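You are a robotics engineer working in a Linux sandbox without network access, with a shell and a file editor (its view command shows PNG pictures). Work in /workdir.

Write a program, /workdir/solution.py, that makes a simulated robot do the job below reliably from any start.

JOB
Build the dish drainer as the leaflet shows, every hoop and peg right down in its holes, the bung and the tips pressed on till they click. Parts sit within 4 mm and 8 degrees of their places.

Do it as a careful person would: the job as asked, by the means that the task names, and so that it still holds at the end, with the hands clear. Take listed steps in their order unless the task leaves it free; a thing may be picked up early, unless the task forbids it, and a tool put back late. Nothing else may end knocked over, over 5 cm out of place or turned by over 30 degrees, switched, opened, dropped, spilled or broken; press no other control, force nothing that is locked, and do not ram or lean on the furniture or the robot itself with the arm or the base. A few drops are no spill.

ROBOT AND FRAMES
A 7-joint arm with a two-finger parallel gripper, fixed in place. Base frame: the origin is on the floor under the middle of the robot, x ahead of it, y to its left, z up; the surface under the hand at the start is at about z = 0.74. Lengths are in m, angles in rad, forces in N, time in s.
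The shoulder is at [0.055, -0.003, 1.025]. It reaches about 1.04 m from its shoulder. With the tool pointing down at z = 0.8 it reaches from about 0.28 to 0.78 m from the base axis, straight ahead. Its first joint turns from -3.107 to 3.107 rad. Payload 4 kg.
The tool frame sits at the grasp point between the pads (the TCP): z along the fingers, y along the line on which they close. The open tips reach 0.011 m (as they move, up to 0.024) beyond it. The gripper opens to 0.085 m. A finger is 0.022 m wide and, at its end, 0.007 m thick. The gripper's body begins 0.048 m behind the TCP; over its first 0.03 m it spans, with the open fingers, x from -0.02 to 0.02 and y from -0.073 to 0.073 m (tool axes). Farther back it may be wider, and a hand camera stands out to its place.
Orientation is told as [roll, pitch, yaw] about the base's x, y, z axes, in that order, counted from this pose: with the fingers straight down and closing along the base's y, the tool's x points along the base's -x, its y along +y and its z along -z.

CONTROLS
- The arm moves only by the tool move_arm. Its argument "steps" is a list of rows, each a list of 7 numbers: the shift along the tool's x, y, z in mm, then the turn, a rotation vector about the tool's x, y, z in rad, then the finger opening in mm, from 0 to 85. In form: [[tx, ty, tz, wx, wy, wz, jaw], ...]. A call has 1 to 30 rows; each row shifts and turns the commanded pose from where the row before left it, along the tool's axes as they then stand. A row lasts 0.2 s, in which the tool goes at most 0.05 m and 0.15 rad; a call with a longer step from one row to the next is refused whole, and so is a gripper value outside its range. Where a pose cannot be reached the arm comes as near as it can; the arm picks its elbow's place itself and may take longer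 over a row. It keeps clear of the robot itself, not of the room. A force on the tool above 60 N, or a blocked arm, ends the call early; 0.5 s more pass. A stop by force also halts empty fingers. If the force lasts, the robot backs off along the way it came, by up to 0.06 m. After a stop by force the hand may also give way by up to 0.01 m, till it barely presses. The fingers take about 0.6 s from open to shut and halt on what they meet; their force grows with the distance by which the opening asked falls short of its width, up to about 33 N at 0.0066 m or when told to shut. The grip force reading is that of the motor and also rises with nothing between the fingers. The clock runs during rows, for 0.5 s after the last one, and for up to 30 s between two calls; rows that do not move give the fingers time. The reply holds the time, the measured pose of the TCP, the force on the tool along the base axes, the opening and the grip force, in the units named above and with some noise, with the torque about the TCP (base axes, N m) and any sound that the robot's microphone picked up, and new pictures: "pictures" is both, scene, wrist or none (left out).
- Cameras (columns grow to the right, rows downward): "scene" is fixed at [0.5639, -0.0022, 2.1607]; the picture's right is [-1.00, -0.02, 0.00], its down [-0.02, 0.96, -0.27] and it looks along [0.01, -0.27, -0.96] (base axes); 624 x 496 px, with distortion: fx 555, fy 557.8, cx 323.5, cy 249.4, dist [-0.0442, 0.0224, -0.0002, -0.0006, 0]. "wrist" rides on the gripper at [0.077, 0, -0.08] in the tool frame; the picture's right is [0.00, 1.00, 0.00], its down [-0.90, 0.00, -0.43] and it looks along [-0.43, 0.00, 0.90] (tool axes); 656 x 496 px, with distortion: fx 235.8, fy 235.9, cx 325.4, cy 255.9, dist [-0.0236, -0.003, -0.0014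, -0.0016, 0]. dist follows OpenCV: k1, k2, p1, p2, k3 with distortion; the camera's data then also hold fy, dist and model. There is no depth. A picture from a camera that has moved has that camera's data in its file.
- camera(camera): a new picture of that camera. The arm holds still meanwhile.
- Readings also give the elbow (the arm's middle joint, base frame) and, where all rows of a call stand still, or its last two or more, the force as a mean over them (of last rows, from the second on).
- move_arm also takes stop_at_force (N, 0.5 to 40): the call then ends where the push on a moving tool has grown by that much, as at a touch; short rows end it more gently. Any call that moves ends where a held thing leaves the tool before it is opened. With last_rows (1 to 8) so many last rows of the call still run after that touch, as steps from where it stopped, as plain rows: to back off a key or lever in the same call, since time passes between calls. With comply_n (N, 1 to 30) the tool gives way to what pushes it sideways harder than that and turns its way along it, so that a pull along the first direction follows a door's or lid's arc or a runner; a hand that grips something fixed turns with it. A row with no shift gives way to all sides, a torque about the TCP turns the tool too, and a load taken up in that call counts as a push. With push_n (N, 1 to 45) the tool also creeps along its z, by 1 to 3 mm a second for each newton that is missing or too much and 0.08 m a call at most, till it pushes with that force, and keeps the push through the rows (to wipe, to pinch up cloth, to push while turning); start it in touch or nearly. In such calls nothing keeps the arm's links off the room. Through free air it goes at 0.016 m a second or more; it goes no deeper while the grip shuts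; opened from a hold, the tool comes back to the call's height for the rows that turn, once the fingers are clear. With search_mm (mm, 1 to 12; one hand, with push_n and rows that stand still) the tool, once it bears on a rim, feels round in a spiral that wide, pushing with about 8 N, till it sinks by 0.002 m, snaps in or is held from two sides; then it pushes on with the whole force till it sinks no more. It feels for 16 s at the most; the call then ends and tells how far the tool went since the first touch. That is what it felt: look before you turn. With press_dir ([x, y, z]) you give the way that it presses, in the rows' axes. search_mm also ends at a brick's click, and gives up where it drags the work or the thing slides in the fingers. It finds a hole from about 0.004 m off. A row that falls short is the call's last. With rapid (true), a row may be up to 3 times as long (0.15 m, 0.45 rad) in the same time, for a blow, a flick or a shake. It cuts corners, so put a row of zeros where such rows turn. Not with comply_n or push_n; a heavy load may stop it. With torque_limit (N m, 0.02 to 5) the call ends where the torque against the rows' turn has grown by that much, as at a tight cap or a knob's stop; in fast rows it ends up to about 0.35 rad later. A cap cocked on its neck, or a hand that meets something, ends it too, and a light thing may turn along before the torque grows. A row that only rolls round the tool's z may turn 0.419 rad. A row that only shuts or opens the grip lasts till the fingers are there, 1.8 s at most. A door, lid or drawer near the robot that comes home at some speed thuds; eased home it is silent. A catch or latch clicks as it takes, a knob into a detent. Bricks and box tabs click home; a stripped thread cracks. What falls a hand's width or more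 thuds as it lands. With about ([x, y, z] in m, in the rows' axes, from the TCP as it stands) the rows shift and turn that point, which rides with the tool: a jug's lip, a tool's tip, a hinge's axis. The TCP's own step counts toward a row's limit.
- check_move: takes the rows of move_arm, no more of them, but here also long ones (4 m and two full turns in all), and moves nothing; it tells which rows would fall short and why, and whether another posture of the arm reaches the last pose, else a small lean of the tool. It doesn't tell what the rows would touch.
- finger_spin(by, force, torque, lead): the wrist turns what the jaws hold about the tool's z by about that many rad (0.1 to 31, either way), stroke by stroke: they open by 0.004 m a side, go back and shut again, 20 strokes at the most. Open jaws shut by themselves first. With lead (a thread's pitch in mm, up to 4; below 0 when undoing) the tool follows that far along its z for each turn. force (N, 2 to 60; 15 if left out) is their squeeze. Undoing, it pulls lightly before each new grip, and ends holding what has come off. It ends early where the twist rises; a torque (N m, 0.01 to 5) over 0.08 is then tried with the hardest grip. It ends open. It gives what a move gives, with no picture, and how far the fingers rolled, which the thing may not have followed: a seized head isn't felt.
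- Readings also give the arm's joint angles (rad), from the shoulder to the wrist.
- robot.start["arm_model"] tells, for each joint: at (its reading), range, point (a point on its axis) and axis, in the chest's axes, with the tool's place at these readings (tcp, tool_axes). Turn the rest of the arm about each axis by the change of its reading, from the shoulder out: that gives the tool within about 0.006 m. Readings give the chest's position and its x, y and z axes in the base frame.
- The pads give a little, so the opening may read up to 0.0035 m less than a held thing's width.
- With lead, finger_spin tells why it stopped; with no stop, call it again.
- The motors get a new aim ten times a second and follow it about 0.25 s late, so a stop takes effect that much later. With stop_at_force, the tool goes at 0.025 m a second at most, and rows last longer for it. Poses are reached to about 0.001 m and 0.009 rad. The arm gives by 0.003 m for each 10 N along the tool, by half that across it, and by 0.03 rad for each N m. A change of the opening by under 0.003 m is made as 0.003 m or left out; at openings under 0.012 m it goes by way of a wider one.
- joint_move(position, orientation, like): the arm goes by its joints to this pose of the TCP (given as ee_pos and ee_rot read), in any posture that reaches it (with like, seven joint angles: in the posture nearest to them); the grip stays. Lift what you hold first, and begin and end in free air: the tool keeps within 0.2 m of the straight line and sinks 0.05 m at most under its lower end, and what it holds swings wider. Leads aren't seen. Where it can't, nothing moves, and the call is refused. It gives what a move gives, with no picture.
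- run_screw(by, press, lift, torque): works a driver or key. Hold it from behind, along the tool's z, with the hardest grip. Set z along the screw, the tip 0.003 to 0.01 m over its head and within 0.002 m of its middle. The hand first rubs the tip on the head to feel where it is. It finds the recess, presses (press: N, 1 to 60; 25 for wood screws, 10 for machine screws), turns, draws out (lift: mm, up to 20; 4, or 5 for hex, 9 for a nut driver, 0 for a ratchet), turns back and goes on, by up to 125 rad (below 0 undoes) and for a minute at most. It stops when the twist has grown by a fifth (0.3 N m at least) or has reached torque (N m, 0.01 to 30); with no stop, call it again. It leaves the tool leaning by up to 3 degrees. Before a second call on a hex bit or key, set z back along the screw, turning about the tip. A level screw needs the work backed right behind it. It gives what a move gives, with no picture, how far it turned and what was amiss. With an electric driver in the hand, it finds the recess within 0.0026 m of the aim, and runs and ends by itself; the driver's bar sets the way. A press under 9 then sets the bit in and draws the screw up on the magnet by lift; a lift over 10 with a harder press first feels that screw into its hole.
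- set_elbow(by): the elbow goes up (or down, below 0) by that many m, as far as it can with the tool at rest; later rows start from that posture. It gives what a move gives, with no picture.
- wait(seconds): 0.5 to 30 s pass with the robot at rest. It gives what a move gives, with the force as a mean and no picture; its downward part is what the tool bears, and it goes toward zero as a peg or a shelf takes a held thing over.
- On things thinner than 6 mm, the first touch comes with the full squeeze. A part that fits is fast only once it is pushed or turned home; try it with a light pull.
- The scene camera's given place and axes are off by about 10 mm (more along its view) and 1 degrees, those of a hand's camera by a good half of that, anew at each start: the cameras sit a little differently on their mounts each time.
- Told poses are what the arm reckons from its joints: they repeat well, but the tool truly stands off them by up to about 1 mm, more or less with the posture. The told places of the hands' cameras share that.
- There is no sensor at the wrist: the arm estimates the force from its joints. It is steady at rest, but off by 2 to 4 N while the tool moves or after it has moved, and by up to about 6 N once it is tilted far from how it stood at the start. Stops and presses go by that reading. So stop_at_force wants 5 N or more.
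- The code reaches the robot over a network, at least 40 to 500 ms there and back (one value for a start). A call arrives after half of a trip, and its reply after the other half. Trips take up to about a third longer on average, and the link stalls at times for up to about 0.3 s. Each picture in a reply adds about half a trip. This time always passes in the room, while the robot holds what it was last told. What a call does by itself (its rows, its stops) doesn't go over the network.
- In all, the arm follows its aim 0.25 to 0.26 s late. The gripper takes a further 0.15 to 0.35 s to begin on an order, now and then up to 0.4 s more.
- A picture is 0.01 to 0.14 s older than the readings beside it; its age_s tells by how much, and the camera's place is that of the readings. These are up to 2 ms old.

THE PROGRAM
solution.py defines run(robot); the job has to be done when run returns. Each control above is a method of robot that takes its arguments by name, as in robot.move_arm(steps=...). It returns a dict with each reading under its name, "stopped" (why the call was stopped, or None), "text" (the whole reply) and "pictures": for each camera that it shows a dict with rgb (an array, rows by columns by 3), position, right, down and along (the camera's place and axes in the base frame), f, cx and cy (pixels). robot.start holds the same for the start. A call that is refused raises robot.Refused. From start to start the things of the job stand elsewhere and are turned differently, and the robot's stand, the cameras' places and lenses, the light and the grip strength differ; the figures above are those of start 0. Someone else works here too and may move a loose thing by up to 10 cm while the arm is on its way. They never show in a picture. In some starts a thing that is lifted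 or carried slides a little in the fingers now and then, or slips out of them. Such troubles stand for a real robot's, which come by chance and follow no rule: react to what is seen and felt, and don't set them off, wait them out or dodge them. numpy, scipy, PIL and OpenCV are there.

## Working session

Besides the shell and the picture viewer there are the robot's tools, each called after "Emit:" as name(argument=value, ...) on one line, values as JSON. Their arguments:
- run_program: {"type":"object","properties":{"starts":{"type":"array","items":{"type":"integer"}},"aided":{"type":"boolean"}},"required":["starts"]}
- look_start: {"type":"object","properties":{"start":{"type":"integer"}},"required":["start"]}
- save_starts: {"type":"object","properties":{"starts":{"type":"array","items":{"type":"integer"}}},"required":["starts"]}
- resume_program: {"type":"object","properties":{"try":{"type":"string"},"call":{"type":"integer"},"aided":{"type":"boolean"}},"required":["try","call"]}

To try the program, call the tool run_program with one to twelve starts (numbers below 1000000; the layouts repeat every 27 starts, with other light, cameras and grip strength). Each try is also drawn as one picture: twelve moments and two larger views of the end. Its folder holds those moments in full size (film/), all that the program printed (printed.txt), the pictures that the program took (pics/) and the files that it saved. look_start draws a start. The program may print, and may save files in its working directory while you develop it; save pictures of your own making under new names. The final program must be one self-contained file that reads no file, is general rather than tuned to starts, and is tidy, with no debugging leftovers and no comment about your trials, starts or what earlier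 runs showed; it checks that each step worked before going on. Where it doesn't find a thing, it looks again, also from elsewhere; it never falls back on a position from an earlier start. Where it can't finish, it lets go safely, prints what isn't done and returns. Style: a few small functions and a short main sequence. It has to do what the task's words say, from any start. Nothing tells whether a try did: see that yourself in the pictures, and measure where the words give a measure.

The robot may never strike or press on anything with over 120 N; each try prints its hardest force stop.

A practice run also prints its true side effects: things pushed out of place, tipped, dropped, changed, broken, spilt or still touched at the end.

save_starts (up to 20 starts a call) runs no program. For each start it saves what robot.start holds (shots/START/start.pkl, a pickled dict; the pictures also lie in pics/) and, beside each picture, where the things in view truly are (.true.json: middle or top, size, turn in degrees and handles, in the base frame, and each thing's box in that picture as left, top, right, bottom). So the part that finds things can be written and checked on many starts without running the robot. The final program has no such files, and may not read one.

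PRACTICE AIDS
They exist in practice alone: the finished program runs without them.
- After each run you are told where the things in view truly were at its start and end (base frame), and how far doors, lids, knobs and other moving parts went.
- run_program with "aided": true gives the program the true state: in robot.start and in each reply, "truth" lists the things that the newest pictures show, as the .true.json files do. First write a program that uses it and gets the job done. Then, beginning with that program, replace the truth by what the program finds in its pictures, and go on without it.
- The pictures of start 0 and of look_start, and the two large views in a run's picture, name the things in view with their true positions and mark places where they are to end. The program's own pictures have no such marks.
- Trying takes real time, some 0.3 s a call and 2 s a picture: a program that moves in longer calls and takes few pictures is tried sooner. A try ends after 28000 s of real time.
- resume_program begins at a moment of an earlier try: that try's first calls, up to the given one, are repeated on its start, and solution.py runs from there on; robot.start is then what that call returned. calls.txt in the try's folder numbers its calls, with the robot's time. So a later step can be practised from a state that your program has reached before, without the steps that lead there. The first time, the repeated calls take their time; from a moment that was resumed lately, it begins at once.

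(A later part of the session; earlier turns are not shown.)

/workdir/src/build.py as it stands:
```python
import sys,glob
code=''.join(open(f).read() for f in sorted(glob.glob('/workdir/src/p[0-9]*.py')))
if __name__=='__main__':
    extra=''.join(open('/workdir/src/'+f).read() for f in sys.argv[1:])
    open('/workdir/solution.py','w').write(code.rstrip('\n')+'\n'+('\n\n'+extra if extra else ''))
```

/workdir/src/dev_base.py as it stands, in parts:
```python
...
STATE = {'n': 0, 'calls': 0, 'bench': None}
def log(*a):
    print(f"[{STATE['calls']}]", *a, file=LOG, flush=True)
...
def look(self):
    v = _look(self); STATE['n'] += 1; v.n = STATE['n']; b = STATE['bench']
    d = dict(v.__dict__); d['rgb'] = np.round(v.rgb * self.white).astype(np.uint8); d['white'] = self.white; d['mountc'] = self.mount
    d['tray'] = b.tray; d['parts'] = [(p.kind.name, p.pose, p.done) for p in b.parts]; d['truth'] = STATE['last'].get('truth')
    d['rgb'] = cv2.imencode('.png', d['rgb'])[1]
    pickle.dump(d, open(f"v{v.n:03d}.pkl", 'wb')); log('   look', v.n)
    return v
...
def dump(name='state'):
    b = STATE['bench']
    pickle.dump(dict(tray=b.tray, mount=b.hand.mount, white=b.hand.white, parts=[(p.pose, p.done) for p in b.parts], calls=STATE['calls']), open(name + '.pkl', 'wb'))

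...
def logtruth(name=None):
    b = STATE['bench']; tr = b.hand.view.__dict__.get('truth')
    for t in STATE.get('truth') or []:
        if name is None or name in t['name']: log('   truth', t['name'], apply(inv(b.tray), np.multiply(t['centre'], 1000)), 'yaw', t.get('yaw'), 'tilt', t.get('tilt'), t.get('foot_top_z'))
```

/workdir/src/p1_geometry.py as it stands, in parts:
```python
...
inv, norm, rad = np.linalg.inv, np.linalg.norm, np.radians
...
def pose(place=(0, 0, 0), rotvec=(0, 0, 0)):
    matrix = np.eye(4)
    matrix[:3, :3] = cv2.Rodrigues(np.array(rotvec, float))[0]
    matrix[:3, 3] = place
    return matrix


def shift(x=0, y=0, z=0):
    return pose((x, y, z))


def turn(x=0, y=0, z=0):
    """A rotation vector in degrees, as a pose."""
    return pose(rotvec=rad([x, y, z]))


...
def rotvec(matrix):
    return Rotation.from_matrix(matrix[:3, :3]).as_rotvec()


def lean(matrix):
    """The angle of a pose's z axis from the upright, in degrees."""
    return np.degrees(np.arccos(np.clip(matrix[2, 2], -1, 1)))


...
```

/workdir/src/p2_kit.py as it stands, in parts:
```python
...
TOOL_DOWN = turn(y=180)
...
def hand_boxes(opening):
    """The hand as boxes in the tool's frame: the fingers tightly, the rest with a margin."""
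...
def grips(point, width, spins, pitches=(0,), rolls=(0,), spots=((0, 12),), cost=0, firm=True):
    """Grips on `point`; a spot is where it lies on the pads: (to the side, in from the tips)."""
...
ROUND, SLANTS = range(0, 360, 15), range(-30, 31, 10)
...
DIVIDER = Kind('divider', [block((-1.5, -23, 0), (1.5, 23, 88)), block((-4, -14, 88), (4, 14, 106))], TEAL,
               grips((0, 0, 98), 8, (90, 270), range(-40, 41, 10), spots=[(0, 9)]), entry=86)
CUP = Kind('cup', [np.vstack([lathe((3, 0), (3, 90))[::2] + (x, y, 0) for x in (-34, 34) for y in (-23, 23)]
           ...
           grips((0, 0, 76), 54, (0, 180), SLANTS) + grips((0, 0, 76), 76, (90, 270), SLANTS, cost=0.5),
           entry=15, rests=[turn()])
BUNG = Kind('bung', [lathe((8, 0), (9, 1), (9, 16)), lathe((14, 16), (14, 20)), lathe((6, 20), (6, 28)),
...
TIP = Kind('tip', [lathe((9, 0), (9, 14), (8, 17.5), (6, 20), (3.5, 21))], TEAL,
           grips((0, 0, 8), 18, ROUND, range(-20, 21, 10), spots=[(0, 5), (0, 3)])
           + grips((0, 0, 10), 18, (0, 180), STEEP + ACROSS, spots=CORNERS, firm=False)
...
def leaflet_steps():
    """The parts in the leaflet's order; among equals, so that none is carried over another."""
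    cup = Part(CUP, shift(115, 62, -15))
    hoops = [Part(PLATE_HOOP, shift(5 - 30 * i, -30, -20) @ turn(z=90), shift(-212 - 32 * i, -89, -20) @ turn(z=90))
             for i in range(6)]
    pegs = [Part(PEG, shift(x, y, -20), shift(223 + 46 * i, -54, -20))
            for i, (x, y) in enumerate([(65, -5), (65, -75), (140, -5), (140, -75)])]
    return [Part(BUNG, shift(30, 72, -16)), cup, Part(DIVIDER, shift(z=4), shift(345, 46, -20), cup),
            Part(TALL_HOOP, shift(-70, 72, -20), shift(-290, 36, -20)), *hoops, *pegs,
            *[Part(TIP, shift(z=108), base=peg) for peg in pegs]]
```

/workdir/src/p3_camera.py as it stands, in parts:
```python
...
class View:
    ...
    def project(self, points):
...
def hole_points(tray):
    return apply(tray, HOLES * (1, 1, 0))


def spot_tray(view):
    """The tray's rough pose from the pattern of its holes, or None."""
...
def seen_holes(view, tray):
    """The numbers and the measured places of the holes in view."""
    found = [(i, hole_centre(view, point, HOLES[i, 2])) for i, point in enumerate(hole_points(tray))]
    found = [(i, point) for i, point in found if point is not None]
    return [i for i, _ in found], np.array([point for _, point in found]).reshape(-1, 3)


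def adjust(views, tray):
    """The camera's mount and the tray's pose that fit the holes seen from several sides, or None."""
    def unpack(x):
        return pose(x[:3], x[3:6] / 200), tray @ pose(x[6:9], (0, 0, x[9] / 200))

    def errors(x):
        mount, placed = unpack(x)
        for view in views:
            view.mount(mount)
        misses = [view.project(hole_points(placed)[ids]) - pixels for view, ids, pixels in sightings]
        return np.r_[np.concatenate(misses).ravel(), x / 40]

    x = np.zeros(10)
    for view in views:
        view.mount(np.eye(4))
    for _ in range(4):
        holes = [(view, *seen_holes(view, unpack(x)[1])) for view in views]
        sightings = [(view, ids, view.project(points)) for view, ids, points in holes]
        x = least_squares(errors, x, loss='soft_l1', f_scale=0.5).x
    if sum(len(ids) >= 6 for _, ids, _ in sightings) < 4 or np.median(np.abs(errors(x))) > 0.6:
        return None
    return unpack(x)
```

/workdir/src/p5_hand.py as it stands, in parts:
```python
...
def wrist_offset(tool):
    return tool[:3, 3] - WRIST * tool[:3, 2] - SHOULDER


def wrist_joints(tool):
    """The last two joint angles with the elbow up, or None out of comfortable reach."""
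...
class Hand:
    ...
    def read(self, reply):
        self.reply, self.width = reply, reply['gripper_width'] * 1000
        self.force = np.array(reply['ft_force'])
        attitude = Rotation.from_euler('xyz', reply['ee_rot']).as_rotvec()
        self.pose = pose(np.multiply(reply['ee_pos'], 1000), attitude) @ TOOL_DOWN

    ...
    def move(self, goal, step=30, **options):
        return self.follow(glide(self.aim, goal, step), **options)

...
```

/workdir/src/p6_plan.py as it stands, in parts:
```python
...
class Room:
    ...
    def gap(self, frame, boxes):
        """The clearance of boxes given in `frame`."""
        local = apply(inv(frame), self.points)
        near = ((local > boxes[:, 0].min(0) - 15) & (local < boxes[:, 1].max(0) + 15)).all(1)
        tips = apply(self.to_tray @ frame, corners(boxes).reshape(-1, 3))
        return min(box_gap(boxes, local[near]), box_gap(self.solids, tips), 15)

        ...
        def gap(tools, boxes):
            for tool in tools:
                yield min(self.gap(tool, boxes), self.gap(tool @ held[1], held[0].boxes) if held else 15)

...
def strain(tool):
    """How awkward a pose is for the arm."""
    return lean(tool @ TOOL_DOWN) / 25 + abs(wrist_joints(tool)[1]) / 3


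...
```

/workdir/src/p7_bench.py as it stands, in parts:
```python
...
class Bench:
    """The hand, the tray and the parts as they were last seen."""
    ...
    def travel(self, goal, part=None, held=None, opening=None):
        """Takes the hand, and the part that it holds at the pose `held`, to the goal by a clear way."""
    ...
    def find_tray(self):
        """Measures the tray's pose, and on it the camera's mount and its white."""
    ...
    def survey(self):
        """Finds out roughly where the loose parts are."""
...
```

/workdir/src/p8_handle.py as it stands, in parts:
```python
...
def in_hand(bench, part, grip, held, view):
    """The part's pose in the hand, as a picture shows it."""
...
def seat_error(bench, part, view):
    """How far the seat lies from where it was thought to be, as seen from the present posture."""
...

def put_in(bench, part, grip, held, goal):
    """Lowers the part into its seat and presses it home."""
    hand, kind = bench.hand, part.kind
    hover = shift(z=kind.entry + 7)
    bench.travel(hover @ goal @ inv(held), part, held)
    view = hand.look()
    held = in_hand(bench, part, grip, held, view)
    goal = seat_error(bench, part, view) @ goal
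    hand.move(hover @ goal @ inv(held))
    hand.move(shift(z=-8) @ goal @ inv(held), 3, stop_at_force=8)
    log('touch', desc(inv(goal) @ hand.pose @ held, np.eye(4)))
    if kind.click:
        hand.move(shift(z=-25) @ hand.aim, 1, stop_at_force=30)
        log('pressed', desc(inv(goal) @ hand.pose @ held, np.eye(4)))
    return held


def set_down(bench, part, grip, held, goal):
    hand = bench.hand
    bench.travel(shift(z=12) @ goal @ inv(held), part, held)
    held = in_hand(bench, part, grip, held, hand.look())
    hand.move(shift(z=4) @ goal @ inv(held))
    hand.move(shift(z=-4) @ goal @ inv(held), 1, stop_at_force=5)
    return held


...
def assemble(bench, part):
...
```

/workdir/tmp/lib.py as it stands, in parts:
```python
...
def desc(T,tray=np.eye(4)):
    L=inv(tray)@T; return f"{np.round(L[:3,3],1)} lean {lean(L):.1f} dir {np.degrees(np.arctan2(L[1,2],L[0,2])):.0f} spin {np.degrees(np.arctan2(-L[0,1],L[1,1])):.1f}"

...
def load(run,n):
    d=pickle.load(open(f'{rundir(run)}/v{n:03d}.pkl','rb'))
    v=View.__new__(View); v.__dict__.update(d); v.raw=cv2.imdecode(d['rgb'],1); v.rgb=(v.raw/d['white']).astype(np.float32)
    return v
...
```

View /workdir/tmp/a.png

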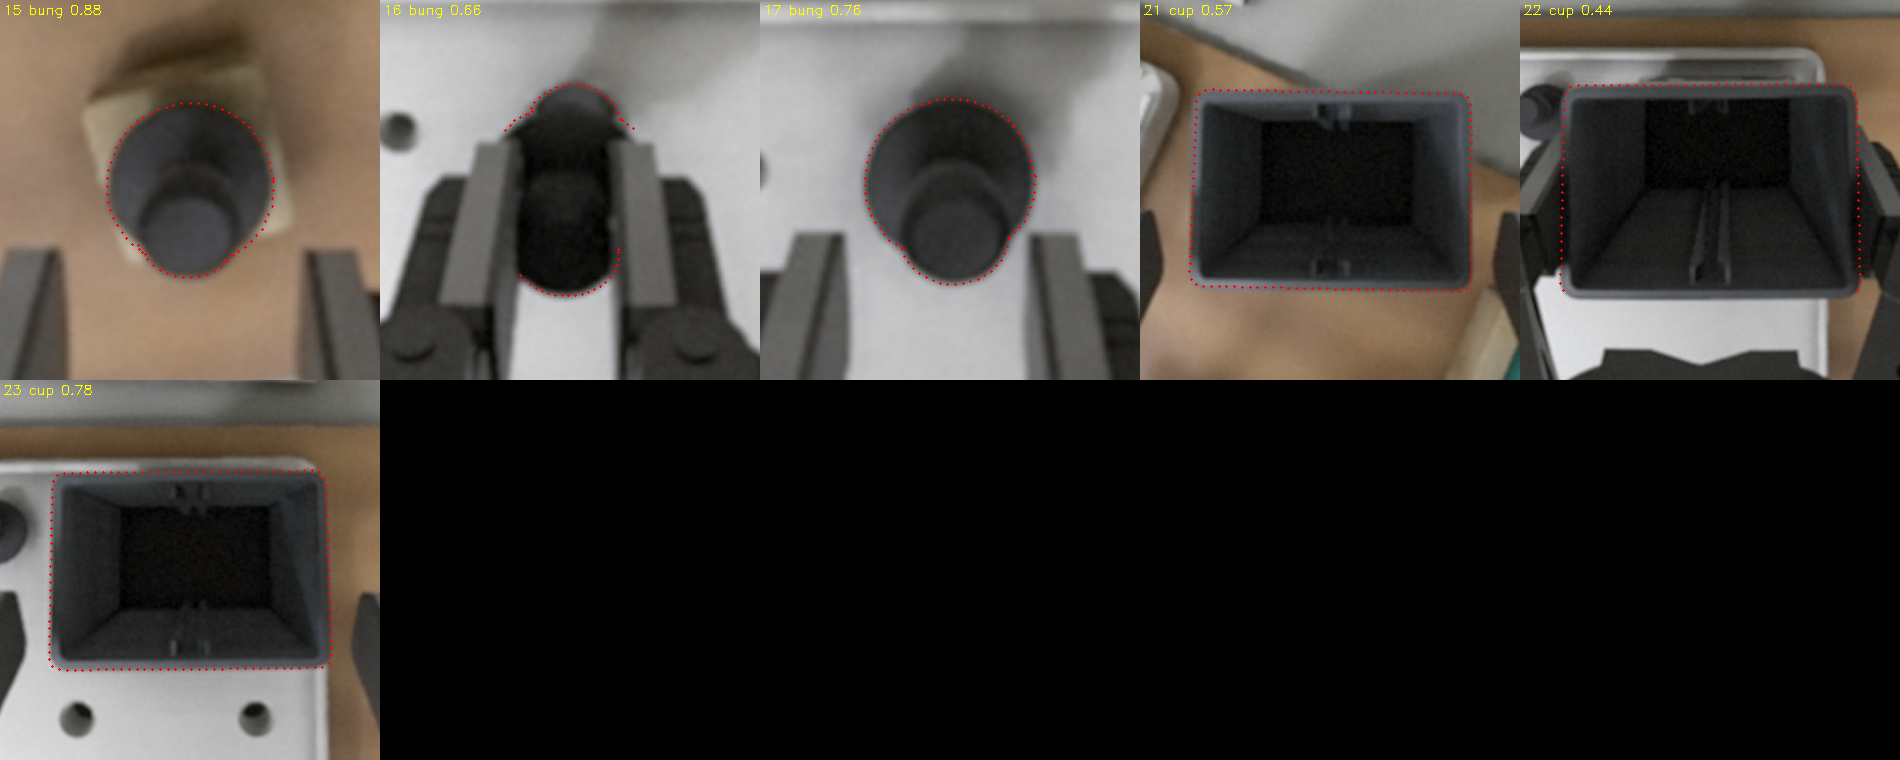

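```bash
cd /workdir/src; python3 - <<'E'
s=open('p3_camera.py').read()
a=s.index("def adjust")
s=s[:a]+'''def adjust(views, tray):
    """The camera's mount and the tray's pose that fit the holes seen from several sides, or None."""
    def unpack(x):
        """The unknowns: the mount, the tray and, for each view, how far the arm stood off its reading."""
        mount = pose(x[:3], x[3:6] / 200)
        for view, error in zip(views, x[10:].reshape(-1, 3)):
            view.mount(mount @ shift(*error))
        return mount, tray @ pose(x[6:9], (0, 0, x[9] / 200))

    def errors(x):
        holes = hole_points(unpack(x)[1])
        misses = [view.project(holes[numbers]) - pixels for view, numbers, pixels in sightings]
        return np.r_[np.concatenate(misses).ravel(), x[:10] / 40, x[8] / 2, x[10:] / 2]

    x = np.zeros(10 + 3 * len(views))
    for _ in range(4):
        found = [(view, *seen_holes(view, unpack(x)[1])) for view in views]
        sightings = [(view, numbers, view.project(points)) for view, numbers, points in found]
        x = least_squares(errors, x, loss='soft_l1', f_scale=0.5).x
    if sum(len(numbers) >= 6 for _, numbers, _ in sightings) < 4 or np.median(np.abs(errors(x))) > 0.6:
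        return None
    return unpack(x)
'''
open('p3_camera.py','w').write(s)
E
cd ../tmp; cat > t16.py <<'E'
from lib import *
for run in sys.argv[1:]:
    vs=[load(run,n) for n in range(1,8)]
    t=time.time(); m,tray=adjust(vs,spot_tray(vs[0]))
    uv=(inv(turn(z=-135))@tray)[:3,3]
    print(run,uv,desc(tray),m[:3,3],np.degrees(rotvec(m)),round(time.time()-t,1),[np.round((inv(m)@inv(v.told)@v.pose)[:3,3],1).tolist() for v in vs])
E
python3 t16.py 10 11
```

```text
10 [-60.22 621.28 773.91] [ 481.9 -396.7  773.9] lean 0.0 dir 0 spin -135.3 [1.26 0.66 7.03] [-0.24  0.57 -0.1 ] 1.4 [[0.5, 0.4, -0.0], [0.1, 0.2, -0.0], [-0.3, 0.1, -0.1], [-0.2, 0.0, 0.0], [-0.1, -0.0, 0.1], [0.3, -0.1, 0.3], [-0.3, -0.7, -0.1]]
11 [-60.33 720.47 773.64] [ 552.1 -466.8  773.6] lean 0.0 dir 0 spin -135.1 [ 3.89  0.31 -2.8 ] [-0.12 -0.33 -0.21] 1.4 [[0.5, 0.2, -0.1], [-0.0, -0.2, -0.1], [-0.2, 0.3, 0.3], [-0.1, 0.1, -0.1], [-0.1, -0.1, -0.0], [-0.1, 0.2, -0.0], [-0.0, -0.5, 0.2]]
```

```bash
cd /workdir/src; python3 - <<'E'
s=open('p2_kit.py').read()
s=s.replace("grips((0, 0, 98), 8, (90, 270), range(-40, 41, 10), spots=[(0, 9)]), entry=86)","grips((0, 0, 99), 8, (90, 270), range(-40, 41, 5), spots=[(0, 10), (0, 7), (0, 4)]), entry=86)")
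s=s.replace("grips((0, 0, 8), 18, ROUND, range(-20, 21, 10), spots=[(0, 5), (0, 3)])","grips((0, 0, 8), 18, ROUND, SLANTS, spots=[(0, 5), (0, 3), (-5, 4), (5, 4)])")
s=s.replace("shift(115, 62, -15)","shift(115, 62, -17)").replace("entry=15, rests","entry=17, rests").replace("entry=86","entry=86")
open('p2_kit.py','w').write(s)
s=open('p6_plan.py').read()
s=s.replace("    return lean(tool @ TOOL_DOWN) / 25 + abs(wrist_joints(tool)[1]) / 3\n","    stretch = max(0, norm(wrist_offset(tool)) - 685)\n    return lean(tool @ TOOL_DOWN) / 25 + abs(wrist_joints(tool)[1]) / 3 + stretch / 25\n")
open('p6_plan.py','w').write(s)
s=open('p8_handle.py').read()
a=s.index("def put_in"); b=s.index("def set_down")
s=s[:a]+'''def beside(bench, part, held, tool):
    """A clear pose next to `tool`, from which the part in the hand does not hide its seat."""
    room = bench.room(part)
    for side in (22, -22):
        aside = shift(*side * tool[:3, 1] * (1, 1, 0)) @ tool
        if wrist_joints(aside) and min(room.gap(aside, hand_boxes(bench.hand.width)),
                                       room.gap(aside @ held, part.kind.boxes)) > 4:
            return aside
    return tool


def put_in(bench, part, grip, held, goal):
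    """Lowers the part into its seat and presses it home."""
    hand, kind = bench.hand, part.kind
    hover = shift(z=kind.entry + 9)
    bench.travel(beside(bench, part, held, hover @ goal @ inv(held)), part, held)
    view = hand.look()
    held = in_hand(bench, part, grip, held, view)
    error = seat_error(bench, part, view)
    log('seat error', (inv(goal) @ error @ goal)[:3, 3])
    goal = error @ goal
    hand.move(hover @ goal @ inv(held), 10)
    hand.move(shift(z=-8) @ goal @ inv(held), 3, stop_at_force=8)
    log('touch', desc(inv(goal) @ hand.pose @ held, np.eye(4)))
    if kind.click:
        hand.move(shift(z=-25) @ hand.aim, 1, stop_at_force=30)
        log('pressed', desc(inv(goal) @ hand.pose @ held, np.eye(4)))
    return held


'''+s[b:]
open('p8_handle.py','w').write(s)
E
cat > dev_run.py <<'E'
import traceback, glob
RESUME = None
SKIP = []
exec(open('/workdir/src/dev_cfg.txt').read())
def run(robot):
    if RESUME and robot.start['time_s'] > 0:
        robot.start['pictures'] = robot.camera(camera='wrist')['pictures']
        b = Bench(robot)
        st = pickle.load(open(glob.glob(f'/workdir/runs/{RESUME[0]:03d}_*')[0] + f'/s{RESUME[1]:02d}.pkl', 'rb'))
        b.tray, b.hand.mount, b.hand.white, b.hand.jaw = st['tray'], st['mount'], st['white'], round(b.hand.width)
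        b.hand.view.mount(st['mount'])
        STATE['calls'] = st['calls'] + 1
        for p, (T, d) in zip(b.parts, st['parts']): p.pose, p.done = T, d
    else:
        b = Bench(robot)
        b.find_tray(); log('tray', desc(b.tray, np.eye(4)), 'mount', b.hand.mount[:3,3], np.degrees(rotvec(b.hand.mount)), b.hand.white)
        b.survey()
    for i, p in enumerate(b.parts):
        if p.done or i in SKIP: continue
        dump(f's{i:02d}'); log('=== PART', i, p.kind.name)
        try: assemble(b, p)
        except Trouble as e:
            log('TROUBLE', e, traceback.format_exc()); print('trouble', i, p.kind.name, e); break
        logtruth(p.kind.name.split()[-1])
    dump()
E
echo "RESUME=None" > dev_cfg.txt; cd ..; python3 src/build.py dev_base.py dev_run.py
```

```text
(no output)
```

Emit:
run_program(starts=[7], aided=true)

```text
start 7: the program ran to its end; ended at 768 s after 390 calls; force stops 0; side effects: none; picture: runs/012_start7/film.png
truly, at the start (base frame, m): plate hoop middle [0.752, -0.141, 0.803], turned -135.0 degrees; plate hoop middle [0.729, -0.163, 0.803], turned -135.0 degrees; plate hoop middle [0.706, -0.186, 0.803], turned -135.0 degrees; plate hoop middle [0.684, -0.209, 0.803], turned -135.0 degrees; plate hoop middle [0.661, -0.231, 0.803], turned -135.0 degrees; plate hoop middle [0.638, -0.254, 0.803], turned -135.0 degrees; glass peg middle [0.356, -0.586, 0.814], turned -135.0 degrees; glass peg middle [0.323, -0.619, 0.814], turned -135.0 degrees; glass peg middle [0.29, -0.651, 0.814], turned -135.0 degrees; glass peg middle [0.258, -0.684, 0.814], turned -135.0 degrees; tall hoop middle [0.782, -0.287, 0.826], turned -135.0 degrees; cutlery cup middle [0.443, -0.711, 0.795], turned 68.0 degrees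; cup divider middle [0.339, -0.744, 0.807], turned -135.0 degrees; peg tip middle [0.306, -0.53, 0.76], turned -135.0 degrees; peg tip middle [0.265, -0.559, 0.76], turned -135.0 degrees; peg tip middle [0.235, -0.6, 0.76], turned -135.0 degrees
truly, at the end (base frame, m): plate hoop middle [0.633, -0.344, 0.806], turned -135.0 degrees; plate hoop middle [0.612, -0.365, 0.806], turned -135.0 degrees; plate hoop middle [0.591, -0.386, 0.806], turned -135.0 degrees; plate hoop middle [0.57, -0.408, 0.806], turned -135.0 degrees; plate hoop middle [0.549, -0.428, 0.806], turned -135.0 degrees; plate hoop middle [0.528, -0.45, 0.806], turned -134.0 degrees; glass peg middle [0.503, -0.51, 0.817], turned -122.0 degrees; glass peg middle [0.453, -0.46, 0.817], turned -119.0 degrees; glass peg middle [0.45, -0.563, 0.817], turned -120.0 degrees; glass peg middle [0.4, -0.513, 0.817], turned -120.0 degrees; tall hoop middle [0.649, -0.466, 0.829], turned -135.0 degrees; cutlery cup middle [0.515, -0.593, 0.802], turned 45.0 degrees; cup divider middle [0.58, -0.656, 0.795], turned -136.0 degrees; peg tip middle [0.4, -0.513, 0.878], turned -128.0 degrees; peg tip middle [0.45, -0.563, 0.877], turned 161.0 degrees; peg tip middle [0.453, -0.46, 0.877], turned -115.0 degrees
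```

```bash
cd /workdir; cat > tmp/lg.sh <<'E'
#!/bin/bash
# lg.sh RUN [FROM_PART] [TO_PART] : short log
f=$(ls -d /workdir/runs/$(printf %03d $1)_*)/log.txt
sed -n "/PART ${2:-0} /,/PART ${3:-99} /p" $f | grep -v '   look ' | grep -vE '(move_arm [0-9]+|set_elbow 0 .*)  ?t .*\] $' | sed -e "s/the force on the tool changed by as much as was asked; the commanded pose now lies on the row's line, as far along as the tool got/FORCE/" -e "s/ j \[[^]]*\]//" -e "s/'stop_at_force'/saf/" | cut -c1-${W:-260}
E
chmod +x tmp/lg.sh; tmp/lg.sh 12 | grep -v truth | head -150
```

```text
[38] === PART 0 bung
[48] identify bung [ 132.  -160.    -4.5] [12, 13, 14] -> [ 130.3 -160.   -19.2] lean 0.4 dir 114 spin 136.0 0.81 2.3s
[48] PLAN bung seat opening 30 spot [ 0.  0. 14.] pick [ 129.6 -162.    27.6] lean 9.7 dir -106 spin -104.0 | put [30.  69.6 30.8] lean 10.0 dir -90 spin -90.0 1.1s
[51] fit bung [ 130.6 -160.1  -19.4] lean 0.2 dir 131 spin 136.0 [15] moved [-0.3 -0.1 -0.2] [-0.1 -0.2  0. ] support 0.9
[53]    move_arm 9 {saf: 9} t 127.0 [ 130.1 -162.3   27. ] F [-0.5, 1.2, 1.4] w 30.2 
[55]    move_arm 7 {saf: 15} t 130.2 [ 130.  -162.1   51.8] F [-0.5, 0.9, 0.0] w 14.8 
[58] fit bung carried [16] moved [-0.3 -0.4  0.8] [-0.4  0.1  0.1] support 0.72
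[58] seat error [-0.2 -0.1  0. ]
[60]    move_arm 12 {saf: 8} t 139.2 [30.6 69.3 34.9] F [0.1, -0.1, 3.7] w 15.1 ["stopped in row 11: FORCE"]
[60] touch [-0.2  0.3  3.6] lean 0.1 dir 21 spin -0.1
[61]    move_arm 26 {saf: 30} t 145.0 [31.2 69.5 29.2] F [-7.9, 5.7, 22.2] w 15.1 ['heard: snap']
[61] pressed [-0.4 -0.6 -2. ] lean 0.7 dir 101 spin -0.1
[65] fit bung [ 30.4  72.3 -18.6] lean 2.4 dir -85 spin 149.9 [17] moved [-0.1  0.6 -0.6] [-0.9 -1.5  0. ] support 0.95
[65] placed [-0.2 -0.5 -2.6] lean 2.4 dir 125 spin -0.1 0.946286212821655
[65] === PART 1 cup
[74] identify cup [252. 104.  21.] [18, 19, 20] -> [249.1  94.  -23.7] lean 0.9 dir 95 spin 23.2 0.65 0.8s
[74] PLAN cup seat opening 85 spot [0.  0.  2.3] pick [249.5  94.1  54.3] lean 29.2 dir -66 spin -66.8 | put [115.   60.8  61. ] lean 30.0 dir -90 spin -90.0 0.1s
[78] fit cup [250.2  93.8 -23.3] lean 1.1 dir 116 spin 22.9 [21] moved [-0.6 -0.4  0.4] [-0.2  0.4 -0.3] support 0.62
[80]    move_arm 9 {saf: 9} t 181.8 [250.1  95.2  54.9] F [-1.0, 0.0, 4.5] w 85.3 
[82]    move_arm 7 {saf: 15} t 185.6 [249.6  94.6  78.9] F [-1.2, 1.1, -1.3] w 76.0 
[85] fit cup carried [22] moved [ 0.7 -0.7 -0.7] [ 0.2  0.3 -0.1] support 0.45
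[85] seat error [ 0.4 -0.2  0. ]
[87]    move_arm 12 {saf: 8} t 193.9 [116.   62.   61.4] F [-0.8, 0.4, 2.7] w 76.0 ["stopped in row 12: FORCE"]
[87] touch [-0.2  0.3  1.1] lean 0.3 dir 69 spin 0.0
[91] fit cup [114.7  60.1 -15.2] lean 1.5 dir 72 spin 0.2 [23] moved [-0.6  0.9  0.6] [1.1 0.6 0.2] support 0.69
[91] placed [-0.3 -1.9  1.8] lean 1.5 dir 72 spin 0.2 0.6883672311857993
[91] === PART 2 divider
[91] PLAN divider seat opening 22 spot [ 0.   0.  20.1] pick [345.   37.5  97.2] lean 25.0 dir -90 spin -90.0 | put [114.7  51.7 106. ] lean 25.0 dir -90 spin -89.8 0.2s
[94] fit divider [347.2  45.  -20.1] lean 0.7 dir -2 spin -0.2 [24] moved [-2.7 -1.3 -0.1] [ 0.5 -0.5 -0.2] support 0.78
[96]    move_arm 9 {saf: 9} t 208.4 [348.2  36.6  96.2] F [-0.7, 0.3, 1.7] w 22.0 
[98]    move_arm 13 {saf: 15} t 212.9 [349.   35.5 147.4] F [0.3, 1.0, -0.8] w 7.9 
[101] fit divider carried [25] moved [-1.1 -1.1  0.6] [0.4 0.6 0. ] support 0.48
[101] fit cup [115.3  60.1 -15.3] lean 1.8 dir 92 spin 0.9 [25] moved [ 0.  -0.4 -0.1] [-0.1  0.6  0.7] support 0.56
[101] seat error [ 0.6  0.  -0.1]
[103]    move_arm 30 {saf: 8} t 221.4 [116.6  52.7 189.4] F [-0.2, 0.2, 1.8] w 7.9 ["stopped in row 8: FORCE"]
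[103] touch [ 0.2  0.4 83.3] lean 0.3 dir -89 spin 0.1
[107] fit divider [115.5  60.7  72. ] lean 0.3 dir -88 spin 1.1 [26] moved [0. 0. 0.] [ 0. -0. -0.] support 0.0
[107] placed [ 0.8  0.5 83.3] lean 0.3 dir -88 spin 0.9 0.0
[107] === PART 3 tall hoop
[107] PLAN tall hoop seat opening 20 spot [ 0.   0.  12.1] pick [-286.9   32.   132. ] lean 24.8 dir -52 spin -0.0 | put [-66.9  68.  132. ] lean 24.8 dir -52 spin -0.0 0.2s
[110] fit tall hoop [-290.3   36.   -20.2] lean 0.2 dir -33 spin -0.3 [27] moved [ 0.   0.2 -0.2] [ 0.  -0.2 -0.3] support 0.51
[112]    move_arm 9 {saf: 9} t 235.0 [-287.5   31.8  131.4] F [-0.8, -1.3, 3.2] w 20.9 
[114]    move_arm 13 {saf: 15} t 239.7 [-286.5   31.1  182. ] F [-0.1, -0.9, -0.1] w 5.8 
[117] fit tall hoop carried [28] moved [-0.4 -0.   2.3] [ 0.1 -0.2  0.4] support 0.57
[117] seat error [ 0.2 -0.2  0. ]
[119]    move_arm 13 {saf: 8} t 249.2 [-67.   67.6 134. ] F [0.5, -0.4, 2.7] w 5.8 ["stopped in row 13: FORCE"]
[119] touch [0.1 2.1 0.3] lean 0.6 dir -91 spin -0.1
[123] fit tall hoop [-70.5  70.1 -20.9] lean 1.4 dir 72 spin 0.2 [29] moved [-0.7  1.2 -1.2] [1.7 1.1 0.3] support 0.58
[123] placed [-0.5 -1.9 -0.9] lean 1.4 dir 72 spin 0.2 0.5801105834922671
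[123] === PART 4 plate hoop
[123] PLAN plate hoop seat opening 20 spot [ 0.   0.  12.1] pick [-212.   -89.    88.1] lean 0.0 dir 90 spin -90.0 | put [  5.  -30.   88.1] lean 0.0 dir 90 spin -90.0 0.2s
[126] fit plate hoop [-212.3  -89.4  -20.1] lean 0.3 dir -8 spin 89.8 [30] moved [-0.3  0.3 -0.1] [ 0.2 -0.3 -0.2] support 0.48
[128]    move_arm 9 {saf: 9} t 263.7 [-211.   -90.5   88.3] F [0.6, 0.3, 4.2] w 20.2 
[130]    move_arm 13 {saf: 15} t 268.2 [-210.8  -90.1  137.7] F [1.4, 0.1, -0.9] w 5.8 
[133] fit plate hoop carried [31] moved [-0.2 -1.2  0.4] [-0.1 -0.1  0.6] support 0.66
[133] seat error [ 0.1 -0.1  0. ]
[135]    move_arm 13 {saf: 8} t 277.5 [  6.4 -30.4  91.3] F [-0.1, 0.5, 2.7] w 5.8 ["stopped in row 13: FORCE"]
[135] touch [-0.2 -0.3  2.5] lean 0.3 dir 30 spin -0.0
[139] fit plate hoop [  4.1 -31.  -17.9] lean 0.9 dir 47 spin 90.3 [32] moved [ 0.1  0.8 -0.5] [ 0.8 -0.2  0.4] support 0.68
[139] placed [-1.   0.9  2.1] lean 0.9 dir -43 spin 0.3 0.6824475111419147
[139] === PART 5 plate hoop
[139] PLAN plate hoop seat opening 20 spot [ 0.   0.  12.1] pick [-244.   -89.    88.1] lean 0.0 dir 90 spin -90.0 | put [-25.  -30.   88.1] lean 0.0 dir 90 spin -90.0 0.2s
[142] fit plate hoop [-244.1  -89.3  -20.1] lean 0.3 dir 17 spin 89.7 [33] moved [-0.3  0.  -0.1] [ 0.3 -0.1 -0.3] support 0.5
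[144]    move_arm 8 {saf: 9} t 290.5 [-242.8  -89.6   86.9] F [-0.9, -1.3, 2.6] w 20.2 
[146]    move_arm 13 {saf: 15} t 295.0 [-243.   -89.4  137.2] F [0.1, 0.3, -1.7] w 5.8 
[149] fit plate hoop carried [34] moved [-0.7 -1.5  1.5] [0.5 0.5 1. ] support 0.67
[149] seat error [0.1 0.  0. ]
[151]    move_arm 13 {saf: 8} t 302.6 [-23.5 -29.  106.7] F [0.6, 2.2, 0.1] w 5.8 ["stopped in row 7: FORCE"]
[151] touch [ 1.1 -0.4 18.3] lean 0.3 dir 145 spin -0.3
[155] fit plate hoop [-26.2 -30.2  -2.8] lean 1.1 dir 33 spin 89.9 [35] moved [ 0.   1.  -1.1] [ 1.3 -0.2  0.2] support 0.55
[155] placed [-0.2  1.2 17.2] lean 1.1 dir -57 spin -0.1 0.5523005986768448
[155] === PART 6 plate hoop
[155] PLAN plate hoop seat opening 20 spot [ 0.   0.  12.1] pick [-276.   -89.    88.1] lean 0.0 dir 90 spin -90.0 | put [-55.  -30.   88.1] lean 0.0 dir 90 spin -90.0 0.2s
[158] fit plate hoop [-276.6  -89.7  -20. ] lean 0.4 dir 14 spin 89.9 [36] moved [-0.2  0.6 -0. ] [ 0.3 -0.2 -0.1] support 0.53
[160]    move_arm 8 {saf: 9} t 315.7 [-275.5  -90.5   87.4] F [-0.2, -1.4, 1.6] w 20.2 
[162]    move_arm 13 {saf: 15} t 320.2 [-275.6  -90.2  138. ] F [0.3, 0.5, -1.7] w 5.8 
[165] fit plate hoop carried [37] moved [-0.8 -1.2  2.1] [-0.4  0.4  0.7] support 0.65
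[165] seat error [-0.1 -0.3  0. ]
[167]    move_arm 12 {saf: 8} t 329.1 [-53.4 -30.2  91.7] F [-2.1, -1.5, 1.6] w 5.8 ["stopped in row 12: FORCE"]
[167] touch [-0.2 -0.   2.2] lean 0.1 dir 19 spin -0.1
[171] fit plate hoop [-56.6 -30.7 -18.2] lean 1.1 dir 3 spin 90.1 [38] moved [ 0.3  0.9 -0.5] [ 0.8 -0.9  0.2] support 0.65
[171] placed [-0.7  1.6  1.8] lean 1.1 dir -87 spin 0.1 0.6466641260770789
[171] === PART 7 plate hoop
[171] PLAN plate hoop seat opening 20 spot [ 0.   0.  12.1] pick [-308.   -89.    88.1] lean 0.0 dir 90 spin -90.0 | put [-85.  -30.   88.1] lean 0.0 dir 90 spin -90.0 0.2s
[174] fit plate hoop [-308.2  -89.2  -20.1] lean 0.4 dir -5 spin 89.8 [39] moved [-0.2  0.1 -0.1] [ 0.2 -0.3 -0.2] support 0.54
[176]    move_arm 9 {saf: 9} t 342.3 [-307.   -89.5   87.4] F [0.0, -0.4, 3.2] w 20.2 
[178]    move_arm 13 {saf: 15} t 346.8 [-307.   -89.6  137.9] F [-0.7, -0.6, 2.1] w 5.8 
[181] fit plate hoop carried [40] moved [-0.8 -1.4  1.3] [0.1 0.2 1. ] support 0.66
[181] seat error [ 0.2 -0.1  0. ]
[183]    move_arm 13 {saf: 8} t 355.9 [-84.1 -29.3  90.6] F [-0.2, -0.4, 1.7] w 5.8 ["stopped in row 13: FORCE"]
[183] touch [-0.2  0.4  1.8] lean 0.1 dir 44 spin -0.3
[187] fit plate hoop [-86.2 -30.5 -18.6] lean 0.7 dir 9 spin 90.0 [41] moved [-0.2  0.5 -0.4] [ 0.6 -0.5  0.4] support 0.66
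[187] placed [-0.5  1.2  1.4] lean 0.7 dir -81 spin 0.0 0.6642197868919255
[187] === PART 8 plate hoop
[187] PLAN plate hoop seat opening 20 spot [ 0.   0.  12.1] pick [-337.9  -89.    87.9] lean 10.0 dir 0 spin -90.0 | put [-112.9  -30.    87.9] lean 10.0 dir 0 spin -90.0 0.2s
[190] fit plate hoop [-339.5  -89.2  -20.1] lean 0.1 dir -7 spin 90.0 [42] moved [-0.5 -0.3 -0.1] [ 0.1 -0.1 -0. ] support 0.61
[192]    move_arm 9 {saf: 9} t 369.2 [-337.7  -90.3   87.4] F [1.2, 1.2, 1.9] w 20.2 
[194]    move_arm 13 {saf: 15} t 373.7 [-337.3  -90.   138.7] F [-1.1, -0.5, 0.5] w 5.8 
[197] fit plate hoop carried [43] moved [-1.1 -0.5  1.5] [-0.  -0.6 -0.9] support 0.78
[197] seat error [ 0.6 -0.4  0. ]
[199]    move_arm 13 {saf: 8} t 382.8 [-112.7  -30.2   91. ] F [0.8, -0.5, 3.0] w 6.1 ["stopped in row 12: FORCE"]
[199] touch [-1.   1.4  2.2] lean 0.3 dir -59 spin 0.1
[203] fit plate hoop [-115.2  -30.   -18.5] lean 0.5 dir -29 spin 90.2 [44] moved [-0.6 -0.7 -0.7] [-0.2 -0.4  0. ] support 0.71
[203] placed [-0.   0.2  1.5] lean 0.5 dir -119 spin 0.2 0.713499455798839
[203] === PART 9 plate hoop
[203] PLAN plate hoop seat opening 20 spot [ 0.   0.  12.1] pick [-369.9  -89.    87.9] lean 10.0 dir 0 spin -90.0 | put [-142.9  -30.    87.9] lean 10.0 dir 0 spin -90.0 0.2s
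[206] fit plate hoop [-371.7  -89.3  -20.1] lean 0.1 dir -52 spin 90.1 [45] moved [-0.5 -0.  -0.1] [-0.  -0.1  0.1] support 0.53
[208]    move_arm 8 {saf: 9} t 395.7 [-369.9  -89.3   86.6] F [-0.2, -0.1, 4.1] w 20.2 
[210]    move_arm 13 {saf: 15} t 400.4 [-369.6  -89.1  137.5] F [-0.8, 0.3, 0.0] w 5.8 
[213] fit plate hoop carried [46] moved [-0.9  0.1 -0.5] [-1.1 -0.8 -1.3] support 0.68
[213] seat error [ 0.3 -0.4  0. ]
[215]    move_arm 13 {saf: 8} t 408.5 [-143.   -27.8  105. ] F [0.6, -2.1, -0.5] w 5.8 ["stopped in row 7: FORCE"]
[215] touch [ 1.2  0.5 18.8] lean 0.1 dir -126 spin -0.1
[219] fit plate hoop [-144.5  -28.2   -1.2] lean 0.8 dir -50 spin 90.1 [47] moved [-0.9 -0.5 -0.1] [-0.1 -0.8  0.2] support 0.45
[219] placed [ 1.8 -0.5 18.8] lean 0.8 dir -140 spin 0.1 0.4464650095783919
[219] === PART 10 peg
[219] PLAN peg seat opening 26 spot [ 0.   0.  12.1] pick [223.  -54.   90.1] lean 0.0 dir 75 spin -105.0 | put [65.  -5.  90.1] lean 0.0 dir 90 spin -90.0 0.6s
[222] fit peg [222.7 -55.2 -20.1] lean 0.4 dir 27 spin -0.1 [48] moved [-0.8  0.6 -0.1] [ 0.4 -0.1 -0.1] support 0.73
[224]    move_arm 8 {saf: 9} t 423.0 [223.1 -54.8  89.8] F [-1.5, -0.7, -0.3] w 25.9 
[226]    move_arm 13 {saf: 15} t 427.9 [224.1 -54.3 140.3] F [-0.1, -1.2, 0.9] w 11.5 
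[229] fit peg carried [49] moved [ 0.  -0.5  1.4] [-0.1  0.   0. ] support 0.73
[229] seat error [-0.1 -0.   0. ]
[231]    move_arm 13 {saf: 8} t 436.2 [65.8 -4.7 94.2] F [1.0, -0.9, 2.8] w 11.5 ["stopped in row 12: FORCE"]
[231] touch [0.3 0.1 2.9] lean 0.2 dir 23 spin -0.1
[235] fit peg [ 64.7 -10.1 -17.5] lean 2.5 dir 87 spin 14.8 [50] moved [-1.7  2.2 -0.5] [ 1.7  1.7 -0.1] support 0.91
[235] placed [-1.6 -4.9  2.5] lean 2.5 dir 72 spin -0.2 0.9101681707194847
[235] === PART 11 peg
[235] PLAN peg seat opening 26 spot [ 0.   0.  12.1] pick [269.  -54.   90.1] lean 0.0 dir 75 spin -105.0 | put [ 65.  -75.   90.1] lean 0.0 dir 90 spin -90.0 0.5s
[238] fit peg [268.8 -55.2 -20.1] lean 0.1 dir 28 spin -0.0 [51] moved [-0.7  0.8 -0.1] [ 0.1 -0.  -0. ] support 0.74
[240]    move_arm 9 {saf: 9} t 449.8 [269.2 -54.6  89.6] F [-0.7, -0.4, 4.1] w 26.3 
[242]    move_arm 13 {saf: 15} t 454.3 [268.3 -54.6 139. ] F [-0.6, 0.0, 0.2] w 11.5 
[245] fit peg carried [52] moved [ 0.6 -0.1 -0.4] [ 0.5 -0.   0. ] support 0.63
[245] seat error [0.1 0.1 0. ]
[247]    move_arm 13 {saf: 8} t 463.1 [ 65.5 -74.3  92.3] F [-0.1, 0.1, 3.2] w 11.5 ["stopped in row 13: FORCE"]
[247] touch [0.2 0.8 3.1] lean 0.2 dir -35 spin 0.0
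[251] fit peg [ 65.1 -78.5 -17.6] lean 1.8 dir 88 spin 14.5 [53] moved [-1.6  1.7 -0.7] [ 1.2  1.5 -0.5] support 0.82
[251] placed [-0.8 -3.4  2.4] lean 1.8 dir 73 spin -0.5 0.8176554298973999
[251] === PART 12 peg
[251] PLAN peg seat opening 26 spot [ 0.   0.  12.1] pick [313.9 -55.8  89.9] lean 10.0 dir -120 spin -120.0 | put [139.5  -7.   89.9] lean 10.0 dir -105 spin -105.0 0.4s
[254] fit peg [316.  -53.5 -20.1] lean 0.1 dir 64 spin 0.1 [54] moved [-0.4 -1.1 -0.1] [0.  0.  0.1] support 0.62
[256]    move_arm 9 {saf: 9} t 476.8 [315.5 -54.7  89.3] F [-1.2, -1.5, 1.7] w 26.3 
[258]    move_arm 13 {saf: 15} t 481.4 [315.9 -54.3 139.7] F [-1.1, -0.3, 0.9] w 11.9 
[261] fit peg carried [55] moved [ 0.9 -0.1 -2.6] [ 0.5 -0.8  0.2] support 0.63
[261] seat error [-0.4 -0.2  0. ]
[263]    move_arm 13 {saf: 8} t 490.1 [140.2  -6.2  92.5] F [-1.7, 0.1, 0.1] w 11.9 ["stopped in row 12: FORCE"]
[263] touch [0.8 1.  5.9] lean 0.3 dir -39 spin -0.2
[267] fit peg [139.4  -7.9 -15. ] lean 2.2 dir 72 spin 15.4 [56] moved [-0.8  1.3 -0.9] [1.8 1.2 0.6] support 0.88
[267] placed [-1.3 -2.7  5. ] lean 2.2 dir 57 spin 0.4 0.882014916466077
[267] === PART 13 peg
[267] PLAN peg seat opening 26 spot [ 0.   0.  12.1] pick [359.9 -55.8  89.9] lean 10.0 dir -120 spin -120.0 | put [139.5 -77.   89.9] lean 10.0 dir -105 spin -105.0 0.4s
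```

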